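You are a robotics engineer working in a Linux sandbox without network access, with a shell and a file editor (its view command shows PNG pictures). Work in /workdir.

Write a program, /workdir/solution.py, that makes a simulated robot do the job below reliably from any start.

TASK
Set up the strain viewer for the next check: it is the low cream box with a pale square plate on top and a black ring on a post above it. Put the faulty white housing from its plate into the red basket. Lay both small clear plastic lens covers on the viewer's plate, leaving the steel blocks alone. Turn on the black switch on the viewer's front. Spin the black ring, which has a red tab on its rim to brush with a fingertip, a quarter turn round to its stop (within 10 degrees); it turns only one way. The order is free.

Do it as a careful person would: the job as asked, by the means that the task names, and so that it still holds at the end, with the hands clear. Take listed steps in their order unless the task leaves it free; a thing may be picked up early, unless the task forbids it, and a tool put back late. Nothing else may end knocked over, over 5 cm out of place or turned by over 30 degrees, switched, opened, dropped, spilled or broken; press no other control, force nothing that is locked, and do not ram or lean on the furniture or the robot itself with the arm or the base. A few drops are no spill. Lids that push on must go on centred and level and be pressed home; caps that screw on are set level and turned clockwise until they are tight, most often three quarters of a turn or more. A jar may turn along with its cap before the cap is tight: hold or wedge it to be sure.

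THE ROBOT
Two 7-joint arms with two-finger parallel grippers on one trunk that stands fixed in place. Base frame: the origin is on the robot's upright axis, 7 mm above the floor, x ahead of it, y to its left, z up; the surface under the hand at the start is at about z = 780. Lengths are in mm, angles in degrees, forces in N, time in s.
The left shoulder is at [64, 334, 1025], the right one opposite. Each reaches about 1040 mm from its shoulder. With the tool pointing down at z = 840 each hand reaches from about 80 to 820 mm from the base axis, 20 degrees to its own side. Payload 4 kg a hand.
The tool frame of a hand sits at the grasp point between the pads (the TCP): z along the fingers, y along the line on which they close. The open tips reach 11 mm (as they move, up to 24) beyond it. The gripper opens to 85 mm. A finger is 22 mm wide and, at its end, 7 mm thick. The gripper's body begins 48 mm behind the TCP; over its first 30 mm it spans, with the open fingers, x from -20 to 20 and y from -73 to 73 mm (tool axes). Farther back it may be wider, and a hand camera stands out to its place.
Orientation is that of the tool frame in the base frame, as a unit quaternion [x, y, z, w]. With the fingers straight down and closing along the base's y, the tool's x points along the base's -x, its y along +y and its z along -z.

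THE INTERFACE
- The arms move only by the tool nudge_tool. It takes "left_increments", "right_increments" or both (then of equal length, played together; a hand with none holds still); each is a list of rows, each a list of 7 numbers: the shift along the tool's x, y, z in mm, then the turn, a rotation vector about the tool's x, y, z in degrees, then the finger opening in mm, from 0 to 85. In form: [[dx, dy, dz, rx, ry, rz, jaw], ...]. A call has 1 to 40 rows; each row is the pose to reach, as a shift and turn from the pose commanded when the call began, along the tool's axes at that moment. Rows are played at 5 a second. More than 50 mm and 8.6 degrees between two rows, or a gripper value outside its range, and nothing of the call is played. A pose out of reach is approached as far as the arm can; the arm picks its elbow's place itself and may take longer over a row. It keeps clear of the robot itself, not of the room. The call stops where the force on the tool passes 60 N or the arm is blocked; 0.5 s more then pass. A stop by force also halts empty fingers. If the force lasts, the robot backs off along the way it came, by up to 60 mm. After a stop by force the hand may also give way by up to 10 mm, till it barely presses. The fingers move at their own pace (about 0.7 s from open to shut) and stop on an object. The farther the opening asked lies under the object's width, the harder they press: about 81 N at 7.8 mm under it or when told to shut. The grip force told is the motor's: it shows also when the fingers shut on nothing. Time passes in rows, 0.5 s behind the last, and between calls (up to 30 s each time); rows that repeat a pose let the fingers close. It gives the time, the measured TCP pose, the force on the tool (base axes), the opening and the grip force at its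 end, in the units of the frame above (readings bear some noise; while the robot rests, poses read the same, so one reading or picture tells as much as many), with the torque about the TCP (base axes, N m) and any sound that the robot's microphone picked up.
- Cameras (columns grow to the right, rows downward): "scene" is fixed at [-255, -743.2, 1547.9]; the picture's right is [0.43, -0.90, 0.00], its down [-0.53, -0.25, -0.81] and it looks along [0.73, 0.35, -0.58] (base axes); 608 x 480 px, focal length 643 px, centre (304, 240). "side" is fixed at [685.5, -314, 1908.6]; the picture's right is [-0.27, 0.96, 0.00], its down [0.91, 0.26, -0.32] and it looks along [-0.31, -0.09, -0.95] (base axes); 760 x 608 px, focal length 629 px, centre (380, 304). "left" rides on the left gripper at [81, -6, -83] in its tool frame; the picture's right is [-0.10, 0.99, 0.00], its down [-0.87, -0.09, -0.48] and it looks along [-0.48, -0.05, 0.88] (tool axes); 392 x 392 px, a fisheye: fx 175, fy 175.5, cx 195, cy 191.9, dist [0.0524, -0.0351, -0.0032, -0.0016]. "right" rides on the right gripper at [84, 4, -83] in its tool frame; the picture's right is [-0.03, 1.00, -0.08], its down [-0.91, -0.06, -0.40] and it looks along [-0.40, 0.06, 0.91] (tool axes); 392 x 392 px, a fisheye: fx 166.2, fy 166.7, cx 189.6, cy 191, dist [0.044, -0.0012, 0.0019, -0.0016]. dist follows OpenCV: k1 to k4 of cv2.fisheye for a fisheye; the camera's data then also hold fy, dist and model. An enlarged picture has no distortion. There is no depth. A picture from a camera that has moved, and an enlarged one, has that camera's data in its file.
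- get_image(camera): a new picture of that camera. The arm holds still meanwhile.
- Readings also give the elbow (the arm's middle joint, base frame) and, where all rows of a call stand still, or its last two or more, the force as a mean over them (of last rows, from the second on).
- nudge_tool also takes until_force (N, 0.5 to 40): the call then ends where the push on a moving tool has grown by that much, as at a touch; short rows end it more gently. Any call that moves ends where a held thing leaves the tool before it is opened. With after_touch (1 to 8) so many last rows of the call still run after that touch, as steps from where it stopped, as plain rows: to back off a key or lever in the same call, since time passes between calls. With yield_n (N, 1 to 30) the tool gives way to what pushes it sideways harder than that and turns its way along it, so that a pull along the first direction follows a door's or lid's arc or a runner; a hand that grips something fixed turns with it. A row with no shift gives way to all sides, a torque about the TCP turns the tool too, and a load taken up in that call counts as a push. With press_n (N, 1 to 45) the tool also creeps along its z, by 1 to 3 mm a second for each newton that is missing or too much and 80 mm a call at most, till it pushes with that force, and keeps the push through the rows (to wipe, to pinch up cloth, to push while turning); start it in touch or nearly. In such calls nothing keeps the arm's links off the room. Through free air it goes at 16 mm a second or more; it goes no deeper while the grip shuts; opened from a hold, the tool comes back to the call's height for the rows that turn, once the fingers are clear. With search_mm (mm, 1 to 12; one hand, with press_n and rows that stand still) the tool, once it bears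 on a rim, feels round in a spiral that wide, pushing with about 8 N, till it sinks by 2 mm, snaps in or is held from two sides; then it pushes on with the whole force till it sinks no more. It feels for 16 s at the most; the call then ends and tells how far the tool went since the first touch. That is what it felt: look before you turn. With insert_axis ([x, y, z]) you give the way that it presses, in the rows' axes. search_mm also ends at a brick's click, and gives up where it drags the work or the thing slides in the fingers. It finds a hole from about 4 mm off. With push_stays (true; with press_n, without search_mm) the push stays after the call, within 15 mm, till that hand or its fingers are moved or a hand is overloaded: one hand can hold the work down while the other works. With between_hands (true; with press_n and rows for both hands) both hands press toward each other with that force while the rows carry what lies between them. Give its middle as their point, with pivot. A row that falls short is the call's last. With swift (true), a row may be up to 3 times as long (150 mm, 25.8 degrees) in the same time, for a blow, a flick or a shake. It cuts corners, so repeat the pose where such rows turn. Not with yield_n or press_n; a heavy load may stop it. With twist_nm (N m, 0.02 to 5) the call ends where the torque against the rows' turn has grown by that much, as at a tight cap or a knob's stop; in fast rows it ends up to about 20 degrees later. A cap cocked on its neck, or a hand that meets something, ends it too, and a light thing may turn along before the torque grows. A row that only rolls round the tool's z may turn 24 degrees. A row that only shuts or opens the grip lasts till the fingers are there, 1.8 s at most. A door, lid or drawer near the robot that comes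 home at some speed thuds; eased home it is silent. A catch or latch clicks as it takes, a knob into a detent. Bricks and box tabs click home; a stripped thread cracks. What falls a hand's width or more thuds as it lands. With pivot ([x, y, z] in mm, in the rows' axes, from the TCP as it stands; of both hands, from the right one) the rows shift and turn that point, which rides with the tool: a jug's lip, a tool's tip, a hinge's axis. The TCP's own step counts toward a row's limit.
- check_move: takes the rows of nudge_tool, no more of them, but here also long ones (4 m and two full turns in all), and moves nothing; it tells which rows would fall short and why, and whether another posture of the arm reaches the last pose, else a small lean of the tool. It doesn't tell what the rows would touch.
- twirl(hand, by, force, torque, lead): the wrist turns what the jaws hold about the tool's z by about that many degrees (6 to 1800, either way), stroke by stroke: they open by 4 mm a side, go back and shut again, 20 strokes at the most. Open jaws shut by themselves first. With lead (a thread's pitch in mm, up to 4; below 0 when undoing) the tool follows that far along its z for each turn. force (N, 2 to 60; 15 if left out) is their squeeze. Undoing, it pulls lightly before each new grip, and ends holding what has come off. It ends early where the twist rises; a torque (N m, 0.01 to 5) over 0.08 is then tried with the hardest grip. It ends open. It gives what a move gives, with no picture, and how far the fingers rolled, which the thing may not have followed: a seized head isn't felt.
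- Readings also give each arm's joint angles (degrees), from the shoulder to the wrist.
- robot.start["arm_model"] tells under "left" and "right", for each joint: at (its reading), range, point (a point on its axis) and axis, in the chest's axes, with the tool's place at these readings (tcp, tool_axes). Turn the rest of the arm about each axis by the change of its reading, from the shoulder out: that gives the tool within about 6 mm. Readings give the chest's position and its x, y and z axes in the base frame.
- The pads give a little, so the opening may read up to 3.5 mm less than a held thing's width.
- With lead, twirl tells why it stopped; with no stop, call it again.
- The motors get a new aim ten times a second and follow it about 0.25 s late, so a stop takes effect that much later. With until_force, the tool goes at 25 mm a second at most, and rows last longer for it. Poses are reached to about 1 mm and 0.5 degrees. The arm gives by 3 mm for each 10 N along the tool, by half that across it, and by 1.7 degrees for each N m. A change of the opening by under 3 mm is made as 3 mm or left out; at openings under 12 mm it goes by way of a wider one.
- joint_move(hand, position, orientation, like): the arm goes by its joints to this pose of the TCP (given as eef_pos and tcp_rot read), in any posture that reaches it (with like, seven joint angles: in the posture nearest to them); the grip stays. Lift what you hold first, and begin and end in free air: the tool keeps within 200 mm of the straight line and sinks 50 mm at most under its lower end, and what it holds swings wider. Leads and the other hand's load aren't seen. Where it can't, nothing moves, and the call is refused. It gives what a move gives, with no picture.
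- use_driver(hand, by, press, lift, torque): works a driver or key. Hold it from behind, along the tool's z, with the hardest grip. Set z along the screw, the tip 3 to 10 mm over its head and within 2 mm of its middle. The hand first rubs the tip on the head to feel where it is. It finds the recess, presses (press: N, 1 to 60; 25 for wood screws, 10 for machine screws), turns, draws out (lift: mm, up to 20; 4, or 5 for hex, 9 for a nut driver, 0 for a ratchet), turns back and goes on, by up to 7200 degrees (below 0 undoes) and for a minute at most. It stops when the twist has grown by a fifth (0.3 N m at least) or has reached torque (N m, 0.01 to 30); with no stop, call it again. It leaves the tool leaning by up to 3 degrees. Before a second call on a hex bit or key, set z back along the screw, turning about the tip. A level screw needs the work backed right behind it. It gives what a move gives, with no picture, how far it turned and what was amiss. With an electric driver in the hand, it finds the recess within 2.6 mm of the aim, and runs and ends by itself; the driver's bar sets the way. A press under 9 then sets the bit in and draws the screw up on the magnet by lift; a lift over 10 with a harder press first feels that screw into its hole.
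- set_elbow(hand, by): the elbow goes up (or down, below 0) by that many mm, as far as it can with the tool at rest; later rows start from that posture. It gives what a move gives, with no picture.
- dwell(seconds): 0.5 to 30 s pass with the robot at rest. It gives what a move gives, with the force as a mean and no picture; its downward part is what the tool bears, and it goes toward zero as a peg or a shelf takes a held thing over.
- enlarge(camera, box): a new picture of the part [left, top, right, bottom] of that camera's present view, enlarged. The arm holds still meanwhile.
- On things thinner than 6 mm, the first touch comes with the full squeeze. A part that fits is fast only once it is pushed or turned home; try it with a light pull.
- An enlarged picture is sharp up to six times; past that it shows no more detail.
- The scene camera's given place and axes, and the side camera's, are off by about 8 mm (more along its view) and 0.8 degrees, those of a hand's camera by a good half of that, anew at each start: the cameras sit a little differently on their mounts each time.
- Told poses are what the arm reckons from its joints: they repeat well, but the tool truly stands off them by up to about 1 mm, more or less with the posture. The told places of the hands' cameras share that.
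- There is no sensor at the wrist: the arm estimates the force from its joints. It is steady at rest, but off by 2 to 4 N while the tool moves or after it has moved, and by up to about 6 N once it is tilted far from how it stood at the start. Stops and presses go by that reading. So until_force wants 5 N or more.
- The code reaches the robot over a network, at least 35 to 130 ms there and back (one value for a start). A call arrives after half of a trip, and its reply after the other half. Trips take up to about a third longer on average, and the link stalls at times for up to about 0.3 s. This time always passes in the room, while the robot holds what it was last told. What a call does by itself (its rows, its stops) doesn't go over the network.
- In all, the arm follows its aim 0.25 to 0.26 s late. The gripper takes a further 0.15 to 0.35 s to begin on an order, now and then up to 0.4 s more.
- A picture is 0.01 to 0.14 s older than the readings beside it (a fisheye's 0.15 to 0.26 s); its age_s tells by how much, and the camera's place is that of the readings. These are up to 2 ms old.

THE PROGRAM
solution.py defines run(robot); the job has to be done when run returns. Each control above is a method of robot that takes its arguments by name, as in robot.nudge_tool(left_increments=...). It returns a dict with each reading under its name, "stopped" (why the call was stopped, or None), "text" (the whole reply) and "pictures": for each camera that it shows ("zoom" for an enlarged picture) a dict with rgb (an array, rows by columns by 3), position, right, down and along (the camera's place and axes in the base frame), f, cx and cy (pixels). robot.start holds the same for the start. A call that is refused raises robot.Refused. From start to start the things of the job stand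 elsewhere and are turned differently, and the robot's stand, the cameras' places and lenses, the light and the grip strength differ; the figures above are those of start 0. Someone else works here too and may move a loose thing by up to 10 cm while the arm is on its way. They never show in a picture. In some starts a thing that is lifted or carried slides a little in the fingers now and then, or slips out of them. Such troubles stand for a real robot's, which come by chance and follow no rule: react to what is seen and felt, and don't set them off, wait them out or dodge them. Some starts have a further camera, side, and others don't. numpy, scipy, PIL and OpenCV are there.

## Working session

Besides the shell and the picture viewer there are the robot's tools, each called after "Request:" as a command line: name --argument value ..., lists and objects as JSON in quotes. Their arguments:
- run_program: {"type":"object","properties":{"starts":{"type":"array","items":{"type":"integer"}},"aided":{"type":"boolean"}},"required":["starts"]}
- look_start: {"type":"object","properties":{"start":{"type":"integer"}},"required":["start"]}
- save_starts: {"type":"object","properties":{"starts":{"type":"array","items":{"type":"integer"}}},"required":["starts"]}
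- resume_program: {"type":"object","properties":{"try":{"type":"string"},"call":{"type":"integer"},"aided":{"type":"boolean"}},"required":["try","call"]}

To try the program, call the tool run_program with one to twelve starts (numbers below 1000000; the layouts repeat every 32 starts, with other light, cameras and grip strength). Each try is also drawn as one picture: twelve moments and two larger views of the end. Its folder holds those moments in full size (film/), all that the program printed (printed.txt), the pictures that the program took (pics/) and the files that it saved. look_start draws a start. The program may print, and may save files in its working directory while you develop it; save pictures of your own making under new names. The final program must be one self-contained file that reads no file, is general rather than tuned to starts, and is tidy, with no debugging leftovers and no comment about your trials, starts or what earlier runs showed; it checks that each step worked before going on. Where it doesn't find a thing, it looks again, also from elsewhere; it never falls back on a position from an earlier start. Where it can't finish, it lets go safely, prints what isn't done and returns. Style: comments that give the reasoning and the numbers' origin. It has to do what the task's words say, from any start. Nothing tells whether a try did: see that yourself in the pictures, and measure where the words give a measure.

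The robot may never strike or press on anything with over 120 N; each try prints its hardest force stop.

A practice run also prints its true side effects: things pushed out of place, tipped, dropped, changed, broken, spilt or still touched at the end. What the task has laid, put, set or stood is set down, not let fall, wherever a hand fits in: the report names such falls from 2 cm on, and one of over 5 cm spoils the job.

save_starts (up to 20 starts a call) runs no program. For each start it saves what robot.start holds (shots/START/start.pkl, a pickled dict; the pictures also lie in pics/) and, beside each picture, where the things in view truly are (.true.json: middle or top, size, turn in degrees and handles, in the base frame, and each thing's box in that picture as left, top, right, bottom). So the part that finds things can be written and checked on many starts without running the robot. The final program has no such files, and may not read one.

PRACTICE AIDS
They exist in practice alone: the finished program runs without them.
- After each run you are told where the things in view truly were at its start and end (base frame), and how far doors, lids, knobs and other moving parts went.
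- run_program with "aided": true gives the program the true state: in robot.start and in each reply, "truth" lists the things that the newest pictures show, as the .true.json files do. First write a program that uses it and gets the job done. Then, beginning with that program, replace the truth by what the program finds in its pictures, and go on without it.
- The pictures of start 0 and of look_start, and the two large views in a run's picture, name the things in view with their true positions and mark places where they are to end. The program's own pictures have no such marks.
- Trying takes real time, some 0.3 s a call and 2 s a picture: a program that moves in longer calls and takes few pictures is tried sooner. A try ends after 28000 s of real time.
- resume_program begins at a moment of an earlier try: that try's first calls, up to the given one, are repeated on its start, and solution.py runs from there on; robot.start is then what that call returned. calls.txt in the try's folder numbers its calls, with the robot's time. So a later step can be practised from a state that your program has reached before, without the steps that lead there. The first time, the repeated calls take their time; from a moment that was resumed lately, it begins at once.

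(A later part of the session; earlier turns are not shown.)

View /workdir/dev/m1.png

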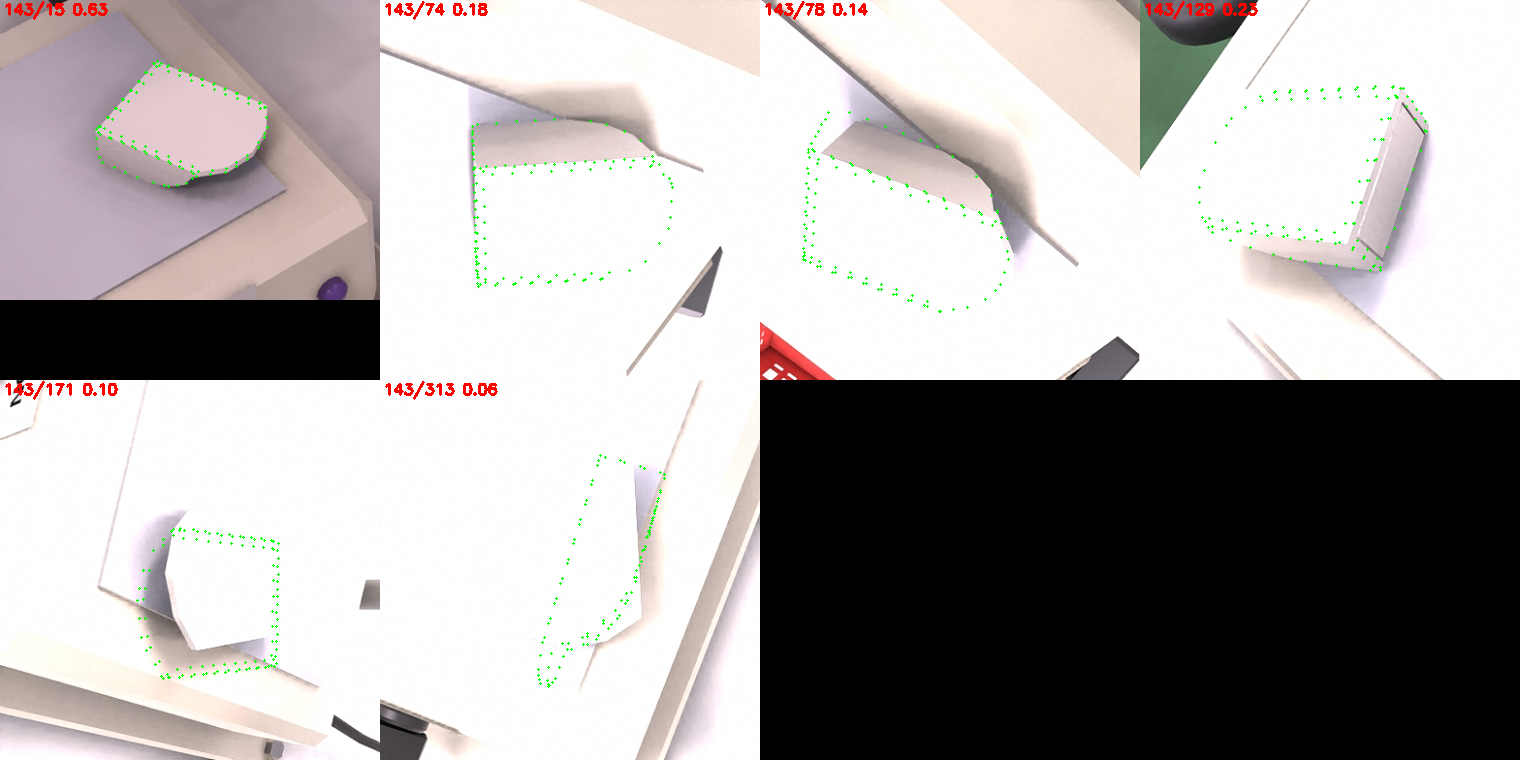

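```bash
cd /workdir/dev && wc -l src/*.py && cat src/65_match.py src/70_eyes.py
```

```text
     9 src/00_head.py
    93 src/10_base.py
   152 src/20_arm.py
    73 src/30_shapes.py
   110 src/35_looks.py
   205 src/40_plan.py
   127 src/45_scene.py
   179 src/50_strokes.py
    95 src/55_body.py
   175 src/60_camera.py
   175 src/65_match.py
   141 src/70_eyes.py
   487 src/80_job.py
  2021 total
# ----------------------------------------------------------------------------------------------
# Matching shapes to pictures: a coarse sweep over places, then an exact fit, then a verdict.
# ----------------------------------------------------------------------------------------------

# score: from 0 for chance to 1 for a perfect match. length: mm of edge that it was taken over.
Match = namedtuple("Match", "score shape place length views", defaults=(1.0, ()))
NO_SHIFT = np.zeros((1, 3))

# A right match scores 0.4 to 0.8, less in glare. The best of the many wrong ones that a whole
# bench offers reaches about 0.35, so less proof is asked for at a place where a thing is expected.
EXPECTED, LIKELY, SURE = 0.28, 0.37, 0.47


def grid(low, high, step):
    return np.stack(np.meshgrid(*(np.arange(a, b + 1e-6, step) for a, b in zip(low, high))), -1).reshape(-1, len(low))


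def tone_match(view, shape, place, shifts):
    """From 0 to 1, for each shift (rows) and each of the shape's marks."""
    tones = view.read(view.tones, place.to_base(shape.marks[:, :3]), shifts)
    return 1 - np.abs(tones - shape.marks[:, 3:].astype(np.float32)).max(2)


def sweep(view, shape, place, shifts, grain):
    """How well the shape matches after each shift from the place. Edges are only read where the tones fit."""
    score = np.ones(len(shifts))
    if len(shape.marks):
        score = tone_match(view, shape, place, shifts).mean(1)
        score = (score > 0.65) * score ** 2
    if score.any():
        points, pieces = view.outline(shape, place, 90)
        score[score > 0] *= view.edge_evidence(points, pieces, shifts[score > 0], grain).mean(1)
    return score


def best_matches(view, guesses, shifts, grain, most, apart):
    """The best few among the guesses (shape and place) after any shift, no two of them close together."""
    scores = np.array([sweep(view, shape, place, shifts, grain) for shape, place in guesses])
    which, scores, matches = scores.argmax(0), scores.max(0), []
    while len(matches) < most and scores.max() > 0:
        i = scores.argmax()
        shape, place = guesses[which[i]]
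        matches.append(Match(scores[i], shape, place.moved(shifts[i])))
        scores[np.linalg.norm(shifts - shifts[i], axis=1) < apart] = 0
    return matches


def ranked(matches):
    """Of two equally good matches, the one that explains more edges is the likelier."""
    return sorted(matches, key=lambda match: (0.2 - match.score) * match.length)


def first_sure(batches, least=LIKELY):
    """Go through lists of matches until one is beyond doubt. Returns the best so far, or None."""
    good = []
    for batch in batches:
        good = ranked([*good, *(match for match in batch if match.score > least)])
        if good and good[0].score > SURE:
            break
    return good[0] if good else None


def verdict(view, shape, place, grain):
    """The match over what isn't hidden; half of the shape has to be in view for a full score. Edges that
    fall together count once. A long line or a corner of something else can match much of a small
    shape, so the worse half of it, cut in any direction, counts as much as the whole."""
    points, pieces = view.outline(shape, place, 300)
    shown = view.shows(points) & (view.read(view.unexplained, points, NO_SHIFT)[0] > 0)
    if shown.sum() < 10:
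        return Match(0.0, shape, place)
    evidence = view.edge_evidence(points[shown], pieces[shown], NO_SHIFT, grain)[0]
    spots = view.pixels(points[shown]) @ [1, 1j] / view.per_mm(points)
    spread = max(np.linalg.norm(pieces[0]), 4 * grain)
    lengths = spread / np.exp(-np.pi * np.abs((spots[:, None] - spots) / spread) ** 2 / 2).sum(1)
    ways, cuts = view.directions(points[shown], pieces[shown]), np.exp(1j * np.radians(np.arange(0, 360, 30)))[:, None]
    halves = lengths * (np.vstack([(spots - spots.mean()) * cuts, ways ** 2 * cuts]).real > 0)
    score = (lengths @ evidence / lengths.sum() + (halves @ evidence / (halves.sum(1) + 1e-9)).min()) / 2
    score *= min(2 * shown.mean(), 1)
    if len(shape.marks):
        shown = view.shows(place.to_base(shape.marks[:, :3]))
        score *= tone_match(view, shape, place, NO_SHIFT)[0] @ shown / max(shown.sum(), 1)
    return Match(score, shape, place, lengths.sum())


def sightings(views, shape, place, reach):
    """For each view: points of the shape, where they are seen, and the direction in which that counts."""
    found = []
    for view in views:
        points, pieces = view.outline(shape, place, int(60 + 1.5 * shape.size.max()))
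        shown = view.shows(points)
        if shown.any():
            pixels, across, seen = view.nearest_edges(points[shown], pieces[shown], reach)
            found.append((view, place.to_model(points[shown][seen]), pixels[seen], across[seen]))
    return found


def adjust(found, place, expected, slack, noise, cameras=()):
    """The place that best explains the sightings; the cameras' errors are adjusted with it. slack tells,
    for each of a place's numbers, how far it may be from the expected one. Sightings that are off by
    more than noise (mm) count less and less."""
    usual = np.concatenate([expected, np.zeros(6 * len(cameras))])
    slack = np.concatenate([slack, *(camera.slack for camera in cameras)]) + 1e-9
    values = np.concatenate([place, *(camera.error for camera in cameras)])

    def misfits(numbers):
        for camera, error in zip(cameras, numbers[7:].reshape(-1, 6)):
            camera.error = error
        return np.concatenate([[], *(((view.pixels(Place(*numbers[:7]).to_base(points)) - pixels) * across).sum(1)
                                     for view, points, pixels, across in found)]) / noise

    misfit, off, step = misfits(values), (values - usual) / slack, np.zeros(len(values))
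    effect = np.column_stack([misfits(values + change) - misfit for change in np.diag(slack / 100)]) * 100
    for _ in range(8):
        # Neighbouring points on an edge err together, so some six of them count as one.
        weighted = effect.T / (1 + (misfit + effect @ step) ** 2) ** 1.5 / 6
        step = -np.linalg.solve(weighted @ effect + np.eye(len(values)), weighted @ misfit + off)
    misfits(values + slack * step)
    return Place(*(values + slack * step)[:7])


def fit(views, shape, place, slack, reach, expected=None):
    """Draw the shape on to the pictures' edges, looking for them ever closer by."""
    expected = expected or place
    for reach in np.geomspace(reach, 1.0, 5):
        place = adjust(sightings(views, shape, place, reach), place, expected, slack, reach / 2.5)
    return place


def viewer_matches(view, middles, step):
    """Sweep squares of 300 mm in steps of so many mm and degrees. The bench is the higher the larger the
    workplace is. Since the box is square, each quarter turn gets a match of its own."""
    matches, shifts = [], grid((-150, -150, 0), (150, 150, 0), step)
    for scale, (x, y) in itertools.product(np.linspace(0.925, 1.075, 60 // step), middles):
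        place = Place(x, y, BENCH_HEIGHT * scale, 0, scale)
        likely = shifts[tone_match(view, VIEWER_SHAPE, place, shifts).mean(1) > 0.6]
        for quarter in range(0, 360, 90) if len(likely) else ():
            guesses = [(VIEWER_SHAPE, place._replace(yaw=quarter + yaw)) for yaw in range(0, 90, step)]
            matches += best_matches(view, guesses, likely, 0.4 * step, 1, 50)
    return ranked(matches)


def fit_viewer(views, guess):
    """The viewer as one camera sees it, that camera's error included."""
    place = fit(views, VIEWER_SHAPE, guess, (30, 30, 20, 5, 0.02, 1.5, 1.5), 6)
    return Match(max(verdict(view, VIEWER_SHAPE, place, 0.8).score for view in views), VIEWER_SHAPE, place)


def align_viewer(views, place, doubt):
    """The same, from a place that may be off by doubt mm."""
    shifts, starts = grid([-doubt] * 3, [doubt] * 3, 5), []
    for turn in (-3, 0, 3):
        turned = place._replace(yaw=place.yaw + turn)
        evidence = sum(view.edge_evidence(*view.outline(VIEWER_SHAPE, turned, 200), shifts, 2).sum(1) for view in views)
        starts.append(turned.moved(shifts[evidence.argmax()]))
    return ranked(fit_viewer(views, start) for start in starts)[0]


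def fit_thing(views, kind, shape, guess):
    """Its height is known from what it lies on; it may be canted by the plate's edge of 2 mm."""
    place = fit(views, shape, guess, (8, 8, 0.7, 8, 0, 1.5, 1.5), 1.2 * kind.step)
    return verdict(views[-1], shape, place, 0.12 * kind.step)._replace(views=views)


def thing_matches(view, kind, feet, scale):
    """The best fits of a thing that lies at one of these points, on any face and turned any way."""
    feet = feet[view.shows(feet + kind.shapes[0].size[2] * EZ)] if len(feet) > 400 else feet
    if not len(feet):
        return []
    middle, matches = Place(*feet.mean(0), 0, scale), []
    for shape in kind.shapes:
        guesses = [(shape, middle._replace(yaw=yaw)) for yaw in range(0, kind.period, 9)]
        matches += best_matches(view, guesses, feet - middle.foot, 0.33 * kind.step, 3, 1.5 * kind.step)
    return ranked(fit_thing([view], kind, match.shape, match.place) for match in matches)


# ----------------------------------------------------------------------------------------------
# Looking: which pictures to take, and what to believe.
# ----------------------------------------------------------------------------------------------


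class Eyes:
    """Keeps the scene up to date. Nothing here moves an arm."""

    def __init__(self, body):
        self.body, self.scene = body, Scene()
        arms = {arm.hand: arm for arm in body.arms}
        self.cameras = {name: Camera(name, picture, arms.get(name)) for name, picture in body.reading["pictures"].items()}
        self.fixed, self.hand = self.cameras["scene"], None
        self.viewer_sightings = []

    def work_with(self, arm):
        self.hand = self.cameras[arm.hand]

    def views(self, cameras, points, margin, screens=()):
        """Pictures of the points and a margin round them, taken one by one as they are asked for."""
        points = (points[:, None] + margin * np.vstack([np.eye(3), -np.eye(3)])).reshape(-1, 3)
        for camera in cameras:
            if box := camera.box(self.body.reading, points):
                yield View(camera, self.body.enlarge(camera.name, box), self.body.spheres(), screens)

    # ---- the viewer ----

    def viewer_candidates(self, camera):
        """Sweep all that is in the robot's reach, and fit the three likeliest places in closer pictures."""
        middles = [middle for middle in grid((-600, -900), (900, 900), 300) if 200 < np.linalg.norm(middle) < 1150]
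        for whole in self.views([camera], apply(camera.now(self.body.reading), corners((-2e3, -2e3, 1e3), (2e3, 2e3, 1e3))), 0):
            tried = []
            for guess in (match.place for match in viewer_matches(whole, middles, 10)):
                if len(tried) < 3 and all(np.linalg.norm(guess.foot - other) > 200 for other in tried):
                    tried.append(guess.foot)
                    for view in self.views([camera], guess.to_base(VIEWER_SHAPE.points), 70):
                        yield ranked(fit_viewer([view], match.place) for match in viewer_matches(view, [guess[:2]], 5)[:10])

    def find_viewer(self):
        for camera in sorted(self.cameras.values(), key=lambda camera: camera is not self.fixed):
            if best := first_sure(self.viewer_candidates(camera)):
                self.scene.viewer = best.place._replace(pitch=0.0, roll=0.0)
                return True
        return False

    def measure_viewer(self, camera, doubt):
        """Add this camera's sight of the box and the ring to the earlier ones, and solve all of them for
        the viewer's place and the cameras' errors. Returns whether the viewer was seen."""
        viewer, points = self.scene.viewer, VIEWER_SHAPE.points
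        views = [view for part in (points[:, 2] <= PLATE_TOP, points[:, 2] > PLATE_TOP)
                 for view in self.views([camera], viewer.to_base(points[part]), doubt)]
        match = views and align_viewer(views, viewer, doubt)
        if not match or match.score < LIKELY:
            return False
        self.viewer_sightings += sightings(views, VIEWER_SHAPE, match.place, 1.5)
        for noise in (30, 8, 2, 1, 0.5):
            viewer = adjust(self.viewer_sightings, viewer, viewer, (40, 40, 20, 3, 0.03, 0, 0), noise, (self.hand, self.fixed))
        self.scene.viewer = viewer
        return True

    # ---- loose things ----

    def views_of(self, thing, cameras, points, margin):
        for view in self.views(cameras, points, margin, self.scene.screens(thing)):
            if thing.kind is BASKET:
                view.keep_red_outlines()
            yield view

    def matches_around(self, thing, camera, middle, steps):
        """The thing's best matches within so many of its sweep's steps from the middle."""
        kind, scene = thing.kind, self.scene
        feet = scene.possible_feet(thing, middle + kind.step * grid((-steps, -steps, 0), (steps, steps, 0), 1))
        for view in self.views_of(thing, [camera], feet, 0.8 * kind.shapes[0].size[0]) if len(feet) else ():
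            return thing_matches(view, kind, feet, scene.viewer.scale)
        return []

    def find_near(self, thing, camera):
        """Measure a thing, if it is about where it should be. A doubtful match may be just a part of
        it, so then the search is widened by the thing's own size."""
        return thing.believe(first_sure(self.matches_around(thing, camera, thing.place.foot, steps) for steps in (7, 22)))

    def find_anywhere(self, thing, ruled_out=()):
        """Go over the bench in squares, outward from the thing's last place. The first square alone
        covers the 10 cm by which someone may have moved it."""
        last = (thing.place or self.scene.viewer).foot
        middles = last + 70 * thing.kind.step * np.array(sorted(grid((-4, -4, 0), (4, 4, 0), 1), key=np.linalg.norm))
        squares = [(self.hand, last), *itertools.product([self.fixed], middles), *itertools.product([self.hand], middles[1:])]

        def is_new(match):
            return all(np.linalg.norm(match.place.foot - foot) > 15 for foot in ruled_out)

        found = thing.believe(first_sure(filter(is_new, self.matches_around(thing, *square, 35)) for square in squares))
        if found:     # near a square's border the fit may be off, so it gets a picture of its own
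            self.find_near(thing, thing.views[0].camera)
        return found

    def confirm(self, thing):
        """Whether the thing is still at its place. The hand's view, joined to the one that found it,
        also sharpens that place; the fixed camera is too far off for that."""
        kind, place = thing.kind, self.scene.resting(thing, thing.place)
        for view in self.views_of(thing, [self.hand, self.fixed], place.to_base(thing.shape.points), 25):
            earlier = [old for old in thing.views if old.camera is view.camera]
            match = fit_thing([*earlier, view], kind, thing.shape, place)
            if match.score > EXPECTED:
                return view.camera is self.fixed or thing.believe(match)
        return False

    # ---- controls; a turn is None where it can't be seen from here ----

    def control_place(self, cameras, shape, place_at, slack):
        """The best fit of a part that has place_at(turn), from a little before its start to beyond its stop."""
        guesses = [(shape, place_at(turn)) for turn in range(-20, 111, 3)]
        points = np.vstack([place.to_base(shape.points) for _, place in guesses])

        def fits(view):
            for start in best_matches(view, guesses, grid((-3, -3, -3), (3, 3, 3), 1), 0.8, 3, 2):
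                on_its_axis = Place(*place_at(0).foot, *start.place[3:])
                yield verdict(view, shape, fit([view], shape, start.place, slack, 2, on_its_axis), 0.4)

        best = first_sure(map(fits, self.views(cameras, points, 20, [(VIEWER_SHAPE, self.scene.viewer)])))
        return best and best.place

    def switch_turn(self):
        """Only a view from the front will do: from the side the black paddle's outline hardly changes."""
        viewer = self.scene.viewer
        hub = Place(*viewer.to_base(SWITCH_HUB), viewer.yaw, viewer.scale)
        if not faces_switch(viewer, self.hand.now(self.body.reading)[:3, 3]):
            return None
        place = self.control_place([self.hand], SWITCH_SHAPE, lambda turn: hub._replace(roll=turn - 45), (2, 2, 2, 0, 0, 0, 15))
        return place and place.roll + 45

    def ring_turn(self):
        viewer = self.scene.viewer
        axis = Place(*viewer.to_base(RING_MIDDLE * [1, 1, 0]), viewer.yaw, viewer.scale)
        place = self.control_place([self.hand, self.fixed], TAB_SHAPE, lambda turn: axis._replace(yaw=axis.yaw + turn),
                                   (1, 1, 1, 8, 0, 0, 0))
        if place:
            self.scene.ring_turn = place.yaw - axis.yaw
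        return place and self.scene.ring_turn
```

```bash
cd /workdir/dev && cat src/80_job.py
```

```text
# ----------------------------------------------------------------------------------------------
# The job.
# ----------------------------------------------------------------------------------------------

SQUEEZE = 4.5     # mm asked under a thing's width: some 30 N, firm for light parts and far from the full 81 N
JAW_PLAYS = (15, 8)     # mm by which the fingers open wider than a thing; the second only where it is cramped
HARDEST_PUSH = 50.0     # N: a control may take 42, and the robot stops at 60
TRAVEL_GAPS = (40, 22, 12)     # tried in turn on ways through free air
CARRY_GAPS = (14, 9)           # the same with a load, which is to stay low
SAG = 10.0        # mm more are kept free under a load, since it may slide down in the fingers

Transfer = namedtuple("Transfer", "cost grip takes")


class Job:
    def __init__(self, body, eyes):
        self.body, self.eyes, self.scene = body, eyes, eyes.scene
        self.arm = self.idle = None
        self.way_out = []     # tool poses that lead from the present stroke back to free air
        self.tried = []       # the last poses of all strokes so far

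    # ---- moving ----

    def room(self, target=None, without=None):
        return self.scene.room(self.idle.outline(self.body.reading), target, without)

    def planner(self, room, opening=None, load=NO_LOAD):
        return Planner(self.arm, room, self.body.jaw[self.arm] if opening is None else opening, load, self.tried)

    def travel(self, planner, options):
        """Go to the beginning of the best option that a way leads to, and return that option. With a
        load the way itself matters, so three options are compared with their ways. A thing that has
        just been gripped is only lifted once its way is known."""
        here, shortlist = self.body.joints(planner.arm), []
        for tool in self.way_out:
            here = planner.arm.follow(here[None], tool[None])[0][0]
        for option in sorted(options, key=lambda o: o.cost + 0.6 * np.abs(o.first - here).max()):
            if len(shortlist) < 6 and all(np.abs(option.first - other.first).max() > 0.25 for other in shortlist):
                shortlist.append(option)
        gaps, toll, rivals = (CARRY_GAPS, self.scene.fall_toll, 3) if len(planner.load) else (TRAVEL_GAPS, None, 1)
        ways = []
        for option in shortlist:
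            routes = (planner.route(here, option.first, gap, toll) for gap in gaps)
            if len(ways) < rivals and (route := next(filter(None, routes), None)):
                ways.append((option, route))
        if not ways:
            raise Trouble("the arm finds no free way there")
        option, route = min(ways, key=lambda way: way[0].cost + way[1].cost)
        self.back_out()
        for start, goal in zip(route.postures, route.postures[1:]):
            if len(planner.load) and not self.holding():
                raise Trouble("it slipped out of the fingers")
            self.swing(planner, start, goal)
        self.tried.append(option.stroke.poses[-1])
        return option

    def swing(self, planner, start, goal):
        """One leg of a route. joint_move goes straight in joint space as long as the tool neither
        strays nor sinks much, so a leg that would is halved. So is one that it refuses, as it does
        close to things; the short piece that is left is made as a guarded glide."""
        arm, t, size = planner.arm, np.linspace(0, 1, 13)[:, None], np.degrees(np.abs(goal - start).max())
        tools = arm.forward(start + t * (goal - start))[0]
        trail = tools[:, :3, 3]
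        stray = np.linalg.norm(trail - trail[0] - t * (trail[-1] - trail[0]), axis=1).max()
        halve, stopped = stray > 120 or trail[[0, -1], 2].min() - trail[:, 2].min() > 30 or size > 95, None
        if not halve:
            try:
                stopped = self.body.go_to(arm, goal)
            except Refusal:
                halve = size > 10
                if not halve:
                    posture, reached = arm.follow(self.body.joints(arm)[None], tools[-1:])
                    if not reached[0] or planner.gaps(posture).min() < min(planner.gaps(goal).min(), 0) - 5:
                        raise
                    stopped = self.body.glide(arm, tools[4::4], 5, 2 * GUARD)
        if stopped:
            raise Trouble(f"the arm was stopped on its way ({stopped})")
        if halve:
            self.swing(planner, start, (start + goal) / 2)
            self.swing(planner, (start + goal) / 2, goal)

    def stroke(self, poses, step, guard):
        """Make a guarded stroke, and note the way back out. Returns how far from its end it stopped."""
        self.body.glide(self.arm, poses, step, guard)
        apart = np.linalg.norm(np.array(poses)[:, :3, 3] - self.body.tool(self.arm)[:3, 3], axis=1)
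        self.way_out = poses[max(apart.argmin() - 1, 0)::-1]
        return apart[-1]

    def back_out(self):
        """A slip ends a call too, so what is left of the way is tried again."""
        for _ in range(3):
            if not self.way_out or not self.body.glide(self.arm, self.way_out, 12):
                break
            apart = np.linalg.norm(np.array(self.way_out)[:, :3, 3] - self.body.tool(self.arm)[:3, 3], axis=1)
            self.way_out = self.way_out[apart.argmin():]
        self.way_out = []

    def open_to(self, opening):
        if abs(self.body.jaw[self.arm] - opening) > 2:
            self.body.set_jaw(self.arm, opening)

    def look_at(self, points, eyes, earlier):
        """Bring the hand's camera to one of the eye points. It should have the points in plain sight, and
        differ in direction and attitude from the earlier looks (tool poses; this one is added).
        Every look also serves to measure the viewer; returns whether that was seen."""
        self.open_to(WIDE_OPEN)
        planner, target, strokes = self.planner(self.room()), points.mean(0), []
        for eye in eyes:
            alike = sum(np.exp(4 * (unit(eye - target) @ unit((old @ self.arm.camera)[:3, 3] - target) - 1)) for old in earlier)
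            cost = np.linalg.norm(eye - target) / 150 + 3 * alike + 10 * (1 - planner.room.open_to(eye, points).mean())
            strokes += [Stroke([tool], cost + 3 * sum(np.exp(-(degrees_apart(tool, old) / 75) ** 2) for old in earlier))
                        for tool in look_poses(self.arm, eye, target)]
        self.travel(planner, planner.options(strokes, least=20, most=300))
        earlier.append(self.body.tool(self.arm))
        return self.eyes.measure_viewer(self.eyes.hand, self.scene.doubt + 10)

    def park_idle_arm(self):
        """An idle hand that hangs over the work is drawn back to its own shoulder, out of the way
        of the other arm and of the cameras."""
        work, tool = self.scene.viewer.to_base([0, 150, 0]), self.body.tool(self.idle)
        if np.linalg.norm((tool[:3, 3] - work)[:2]) > 600:
            return
        room = self.scene.room(self.arm.outline(self.body.reading))
        planner, strokes = Planner(self.idle, room, self.body.jaw[self.idle]), []
        for angle, roll, rise in itertools.product(range(-60, 61, 20), (-45, 0, 45), (0, 60)):
            spot = [*(self.idle.shoulder + 320 * heading(angle))[:2], tool[2, 3] + rise]
            near = max(800 - np.linalg.norm((spot - work)[:2]), 0)
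            strokes.append(Stroke([pose(spin(EZ, roll) @ tool[:3, :3], spot)], near / 100))
        self.travel(planner, planner.options(strokes, least=30))

    # ---- finding ----

    def survey(self):
        """Find the viewer roughly, then measure it from three sides with the hand's camera. Those
        views also tell how the cameras truly sit, which brings their error down to about 1 mm."""
        scene = self.scene
        for arm, roll in [(None, 0), *itertools.product(self.body.arms[::-1], (50, -100))]:
            if arm:     # a hand may hide the viewer; going up is safe, and rolling sweeps its own camera round
                tool = self.body.tool(arm)
                self.body.glide(arm, [pose(spin(EZ, roll) @ tool[:3, :3], tool[:3, 3] + 60 * EZ)])
            if self.eyes.find_viewer():
                break
        else:
            raise Trouble("the strain viewer isn't in sight")
        self.arm, self.idle = sorted(self.body.arms, key=lambda a: np.linalg.norm(a.shoulder - scene.viewer.foot))
        self.eyes.work_with(self.arm)
        self.attempt("draw back the idle arm", self.park_idle_arm)
        looks, good = [], 0
        while good < 3:
            if len(looks) == 7:
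                raise Trouble("the strain viewer can't be measured")
            middle = scene.viewer.to_base([0, 0, 170])
            good += self.look_at(middle[None], eye_points(middle, (420, 510), (25, 40, 55)), looks)
            scene.doubt = (scene.doubt, 20.0, 10.0, 0.0)[good]
        self.eyes.measure_viewer(self.eyes.fixed, 70)
        # Part of the housing could pass for a cover, so the covers are only sought once it is known.
        for thing in (scene.basket, scene.housing, *scene.covers):
            if thing.kind is not COVER or scene.housing.place:
                self.eyes.find_anywhere(thing)

    def locate(self, thing):
        """Look at a thing from close by. If it isn't where it was, search the bench from there; if it
        stays hidden, look at its last place from other sides, and then at each part of the bench."""
        lookouts = itertools.cycle([(0, 0, PLATE_TOP), (0, 280, 0), (60, -190, 0), (280, 250, 0), (280, -30, 0), (-180, 80, 0)])
        looks, ruled_out, misses = [], [], 0
        while len(looks) < 15:
            if thing.place and (misses < 3 or misses % 3 == 2):
                size, place = thing.shape.size, thing.place
                around = place.to_base(corners(size * [-0.8, -0.8, 0.5], size * [0.8, 0.8, 1]))
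                self.look_at(around, eye_points(place.foot, size[0] + np.array([190, 260, 350]), (45, 58, 72)), looks)
                if self.eyes.find_near(thing, self.eyes.hand):
                    return
                ruled_out.append(place.foot)
            else:
                middle = self.scene.viewer.to_base(next(lookouts))
                self.look_at(middle + corners((-90, -90, 10), (90, 90, 20)), eye_points(middle, (330, 420), (45, 58, 72, 85)), looks)
            misses = 0 if self.eyes.find_anywhere(thing, ruled_out) else misses + 1
        raise Trouble(f"the {thing.kind.name} isn't to be found")

    # ---- taking and putting ----

    def take_options(self, thing, play):
        """The grips that fit where the thing lies, best first, each with its options."""
        room, support = self.room(target=thing), self.scene.support(thing.place)
        takes = []
        for grip in grips(thing, play):
            strokes = list(landings(thing.place.level @ grip.take, grip.cost))
            if options := self.planner(room, grip.opening, grip.load).options(strokes, support):
                takes.append((grip, options))
        return sorted(takes, key=lambda take: take[1][0].cost)

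    def put_options(self, thing, grip, spots):
        """The less the wrist has to move from where the thing is taken, the shorter the carry."""
        planner, strokes = self.planner(self.room(without=thing), grip.opening, grip.load), []
        wrist = apply(thing.place.level @ grip.take, -self.arm.wrist * EZ)
        for spot, cost in spots:
            end = spot.level @ grip.put
            strokes += landings(end, cost + np.linalg.norm(apply(end, -self.arm.wrist * EZ) - wrist) / 250, (0.2, 0.5, 1))
        tolls = self.scene.fall_toll(np.array([stroke.poses[0] for stroke in strokes]))
        strokes = [stroke._replace(cost=stroke.cost + toll / 2) for stroke, toll in zip(strokes, tolls)]
        return planner.options(strokes, self.scene.support(spots[0][0]), most=30)

    def plan_transfer(self, thing, spots):
        """The grip that best serves both ends, or None. Each way to take the thing is priced with
        the best way to put it down after that."""
        for play in JAW_PLAYS if spots else ():
            transfers = []
            for grip, takes in self.take_options(thing, play):
                if len(transfers) < 6 and (puts := self.put_options(thing, grip, spots)):
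                    postures, costs = np.array([p.first for p in puts]), np.array([p.cost for p in puts])
                    takes = [t._replace(cost=t.cost + (costs + 1.5 * np.abs(postures - t.first).max(1)).min())
                             for t in takes]
                    transfers.append(Transfer(min(t.cost for t in takes), grip, takes))
            if transfers:
                return min(transfers, key=lambda transfer: transfer.cost)
        return None

    def holding(self):
        """Empty fingers reach the opening asked; on a thing they stay some 3 mm wider."""
        return self.body.width(self.arm) > self.body.jaw[self.arm] + 1.2

    def take(self, thing, transfer, trusting):
        """A thing may have been moved while the arm was on its way, so it is looked for again from
        the stroke's beginning. With trusting, only a sighting elsewhere counts against going on."""
        grip, planned = transfer.grip, thing.place
        self.open_to(grip.opening)
        option = self.travel(self.planner(self.room(target=thing)), transfer.takes)
        if not self.eyes.confirm(thing) and not trusting:
            raise Trouble(f"the {thing.kind.name} isn't seen where it was")
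        change = thing.place.level @ np.linalg.inv(planned.level)
        if np.linalg.norm(thing.place.foot - planned.foot) > 5 or degrees_apart(change, np.eye(4)) > 6:
            raise Trouble(f"the {thing.kind.name} has been moved")
        poses = [shifted(p, thing.place.foot - planned.foot) for p in option.stroke.poses]
        if self.stroke(poses, 5, GUARD) > 4:
            raise Trouble(f"the hand met something on its way to the {thing.kind.name}")
        self.body.set_jaw(self.arm, grip.width - SQUEEZE)
        if not self.holding():
            raise Trouble(f"the fingers missed the {thing.kind.name}")
        # It is only to be lifted till it and the hand are clear.
        planner = self.planner(self.room(without=thing), grip.width, grip.load)
        clear = np.minimum(*planner.hand_gaps(np.array(self.way_out))) > 12
        self.way_out = self.way_out[:np.argmax([*clear, True]) + 1]

    def put(self, thing, grip, spots, still_there):
        """Carry the thing to one of spots() and lower it till it touches. still_there() tells, at
        the last moment, whether the place for it is as it was planned."""
        sagging = np.vstack([grip.load, grip.load - SAG * np.append(grip.put[2, :3], 0)])
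        for _ in range(4):
            planner = self.planner(self.room(without=thing), grip.width, sagging)
            option = self.travel(planner, self.put_options(thing, grip, spots()))
            if still_there():
                break
        else:
            raise Trouble(f"the place for the {thing.kind.name} can't be made out")
        # The arm gives 2.4 mm before the guard trips; the rest of the 5 mm allows for the cameras' error.
        *approach, end = option.stroke.poses
        self.stroke([*approach, shifted(end, -5 * EZ)], 4, GUARD)
        # A thing that has slid down in the fingers touches early, by its own height at the most.
        early = self.body.tool(self.arm)[2, 3] - end[2, 3]
        if self.holding() and early > grip.laid.size[2] + 5:
            raise Trouble(f"the {thing.kind.name} met something on its way down")
        if early > 4:
            self.lower(early + 5)

    def lower(self, depth):
        """Straight down, till what is held bears on something."""
        if self.holding():
            tool = self.body.tool(self.arm)
            self.way_out = [tool, *self.way_out]
            self.body.glide(self.arm, [shifted(tool, -depth * EZ)], 4, GUARD)

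    def let_go(self, thing, grip):
        """Open, note where the thing must be now, and leave."""
        frame = self.body.tool(self.arm) @ np.linalg.inv(grip.put)
        yaw = np.degrees(np.arctan2(frame[1, 0], frame[0, 0]))
        thing.moved_to(self.scene.resting(thing, Place(*frame[:3, 3], yaw, thing.place.scale)))
        thing.shape, thing.fallen = grip.laid, not self.holding()
        self.body.set_jaw(self.arm, grip.opening)
        self.back_out()

    def carry(self, thing, transfer, spots, still_there, trusting):
        """Whatever goes wrong, this ends with an empty hand in free air. A thing that can't be
        delivered is put back, or failing that set down where it is."""
        grip = transfer.grip
        try:
            self.take(thing, transfer, trusting)
        except Trouble:
            self.open_to(grip.opening)
            self.back_out()
            raise
        try:
            self.put(thing, grip, spots, still_there)
        except Trouble:
            put_back = partial(self.put, thing, grip, lambda: [(thing.place, 0.0)], lambda: True)
            if self.holding() and not self.attempt(f"put the {thing.kind.name} back", put_back):
                self.lower(400)
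            raise
        finally:
            self.let_go(thing, grip)

    def plan_push(self, thing):
        """Ways to slide a thing that no grip fits, and where it gets to: the nearest place at which
        several grips fit, or else the one with the most grips, the most room and the least reach."""
        place, pushes, barred = thing.place, [], set()
        planner, touching = self.planner(self.room(target=thing), 0), (*self.scene.support(place), "target")
        skews = (0, -10, 10, -20, 20, -32, 32, -45, 45)     # the pads' friction carries up to about 45 degrees
        for distance, skew, side in itertools.product((30, 55, 80, 110, 140), skews, (0, 90, 180, 270)):
            steps = [place.moved(t * distance * heading(place.yaw + side + skew)) for t in (0.3, 0.65, 1)]
            free = (skew, side) not in barred and all(self.scene.is_free(thing, step, -2) for step in steps)
            options = free and planner.options(list(push_strokes(thing, side, skew, distance)), touching, least=0)
            if not options:
                barred.add((skew, side))
                continue
            thing.place = goal = steps[-1]
            fitting = len(self.take_options(thing, JAW_PLAYS[0]))
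            thing.place = place
            if fitting >= 6:
                return options, goal
            room = planner.room.gap(goal.foot[None, None] + 30 * EZ, np.zeros(1), touching)[0]
            pushes.append((100 * fitting + 4 * room - np.linalg.norm(goal.foot - self.arm.shoulder), options, goal))
        if not pushes:
            raise Trouble(f"the hand can't get at the {thing.kind.name}")
        return max(pushes, key=lambda push: push[0])[1:]

    def push(self, thing, options, goal):
        planned = thing.place
        self.open_to(0)
        poses = self.travel(self.planner(self.room(target=thing)), options).stroke.poses
        if self.eyes.confirm(thing) and np.linalg.norm(thing.place.foot - planned.foot) > 5:
            raise Trouble(f"the {thing.kind.name} has been moved")
        if self.stroke(poses[:-2], 4, GUARD) < 4:
            self.way_out = poses[-2:]
        thing.moved_to(goal)
        self.back_out()

    def bring(self, thing, arrived, spots, still_there=lambda: True):
        """Get a thing to its place, and see it there. If no one grip serves both ends, it is put
        down in the open and taken anew; if no grip fits at all, it is first slid clear. A thing that
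        has merely fallen into its place is taken up again and set down, if a grip fits."""
        if thing.place and not thing.fallen and self.eyes.confirm(thing) and arrived():
            return
        last_seen = None
        for _ in range(8):
            self.locate(thing)
            transfer = (thing.fallen or not arrived()) and self.plan_transfer(thing, spots())
            if arrived() and not transfer:
                return
            # Seen twice at one place, it is there, even if the flat view from the grip doesn't show it.
            trusting = last_seen is not None and np.linalg.norm(thing.place.foot - last_seen) < 3
            last_seen = thing.place.foot
            in_the_open = self.scene.open_spots(thing)
            if transfer:
                move = partial(self.carry, thing, transfer, spots, still_there, trusting)
            elif transfer := self.plan_transfer(thing, in_the_open):
                move = partial(self.carry, thing, transfer, lambda: in_the_open, lambda: True, trusting)
            else:
                move = partial(self.push, thing, *self.plan_push(thing))
            try:
                move()
            except Trouble as trouble:
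                print(f"Trying again: {trouble}.")
        raise Trouble(f"the {thing.kind.name} didn't get there in eight tries")

    # ---- the steps ----

    def bin_housing(self):
        scene = self.scene

        def basket_seen():
            return scene.basket.place and self.eyes.confirm(scene.basket) or self.eyes.find_anywhere(scene.basket)

        def basket_unmoved():
            """If it is seen nowhere, it is the hand over it that hides it."""
            before = scene.basket.place
            basket_seen()
            return np.abs(np.abs(before.to_model(scene.basket.place.to_base(100 * EX))) - 100 * EX).max() < 6

        if not basket_seen():
            self.locate(scene.basket)
        self.bring(scene.housing, lambda: scene.in_basket(scene.housing.place), scene.basket_spots, basket_unmoved)

    def lay_cover(self, cover):
        self.bring(cover, lambda: self.scene.on_plate(cover.place) and not cover.on_edge, self.scene.plate_spots)

    def press_along(self, poses):
        """Follow an arc whose last two poses lie at and beyond a stop. A control may be stiff, and the
        arm and the finger give, so the aim is put ahead by as much as the pad lags until it gets on.
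        The stop is felt as a push clearly harder than any on the way."""
        body, arm = self.body, self.arm
        goals, at_rest = np.array(poses)[:, :3, 3], body.force(arm)
        index, lead, hardest = 0, np.zeros(3), 0.0
        for _ in range(80):
            stopped = body.glide(arm, [shifted(poses[index], lead)], 4)
            push, tool = at_rest - body.force(arm), body.tool(arm)
            if index < len(poses) - 2:
                hardest = max(hardest, np.linalg.norm(push))
            if stopped or np.linalg.norm(push) > min(GUARD + 1.2 * hardest, HARDEST_PUSH):
                return
            pad = tool[:3, 3] - (body.width(arm) - body.jaw[arm]) * np.sign(push @ tool[:3, 1]) * tool[:3, 1]
            apart = np.linalg.norm(goals - pad, axis=1)
            if apart[index] > 2.2 and apart.argmin() <= index:
                lead += min(apart[index], 3.0) * unit(goals[index] - pad)
                continue
            index = max(index, apart.argmin()) + 1
            if index == len(poses):
                return
            # Only the level part of the push is kept; an upward one would lift the finger off.
            way = unit((goals[index] - goals[index - 1]) * [1, 1, 0])
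            lead = way * max((body.aim[arm][:3, 3] - pad) @ way, 0)

    def work_control(self, read_turn, strokes, opening, touching):
        """Push the switch or the ring round until it is seen at its stop, at 90 degrees. A stroke aims
        a little beyond the stop, and further at each try."""
        for beyond in (0, 6, 12, 18):
            turn = read_turn()
            if turn > 85:
                return
            self.open_to(opening)
            planner = self.planner(self.room())
            poses = self.travel(planner, planner.options(list(strokes(turn, beyond)), touching)).stroke.poses
            if self.stroke(poses[:2], 5, GUARD) < 4:
                self.way_out = poses[-2:]
                self.press_along(poses[2:-2])
                # Where it got stuck, the finger leaves from there.
                short = self.body.tool(self.arm)[:3, 3] - poses[-3][:3, 3]
                self.way_out = [shifted(p, short) for p in poses[-2:]]
            self.back_out()
        if read_turn() < 82:
            raise Trouble("it doesn't get to its stop")

    def see_turn(self, read, target, eyes):
        """A control's turn as seen from here, or else from places with a better view."""
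        looks = []
        while (turn := read()) is None:
            if len(looks) == 4:
                raise Trouble("it can't be made out")
            self.look_at(target[None], eyes, looks)
        return turn

    def switch_on(self):
        scene = self.scene
        in_front = scene.viewer.to_base(SWITCH_HUB - 25 * EX)
        eyes = [eye for eye in eye_points(in_front, (190, 250, 320, 400), (20, 30, 40, 48)) if faces_switch(scene.viewer, eye)]
        self.work_control(partial(self.see_turn, self.eyes.switch_turn, in_front, eyes),
                          lambda turn, beyond: switch_strokes(scene.viewer, turn, 25 + beyond), SWITCH_OPENING, ("switch",))

    def spin_ring(self):
        scene = self.scene
        above = scene.viewer.to_base([0, 0, TAB_TOP])
        self.work_control(partial(self.see_turn, self.eyes.ring_turn, above, eye_points(above, (250, 320), (35, 50, 65))),
                          lambda turn, beyond: ring_strokes(scene.viewer, turn, 5 + beyond / 2), 0, ("tab",))

    def withdraw(self):
        """Leave the hand high and back from the viewer."""
        middle = self.scene.viewer.to_base([0, 0, 170])
        self.look_at(middle[None], eye_points(middle, (470, 550), (40, 55)), [])

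    def attempt(self, what, step):
        try:
            step()
            return True
        except Trouble as trouble:
            print(f"Could not {what}: {trouble}.")
            self.back_out()
            return False

    def run(self):
        """The housing leaves the plate first, to make room. The lamp comes last, since the covers are
        found by their look on the unlit plate. Each step begins by looking whether it is done, so a
        second round both checks that the first still holds and makes up for what failed."""
        first, second = self.scene.covers
        moves = {"put the faulty housing into the basket": self.bin_housing,
                 "lay one lens cover on the plate": partial(self.lay_cover, first),
                 "lay the other lens cover on the plate": partial(self.lay_cover, second)}
        controls = {"spin the ring to its stop": self.spin_ring, "turn on the switch": self.switch_on}
        done = dict.fromkeys([*moves, *controls], False)
        if self.attempt("survey the bench", self.survey):
            for steps in (moves, moves, controls, controls):
                done.update({what: self.attempt(what, step) for what, step in steps.items()})
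            self.attempt("draw back the hand", self.withdraw)
        undone = [what for what in done if not done[what]]
        print("Not done: " + "; ".join(undone) + "." if undone else "The strain viewer is set up.")


def run(robot):
    body = Body(robot)
    Job(body, Eyes(body)).run()
```

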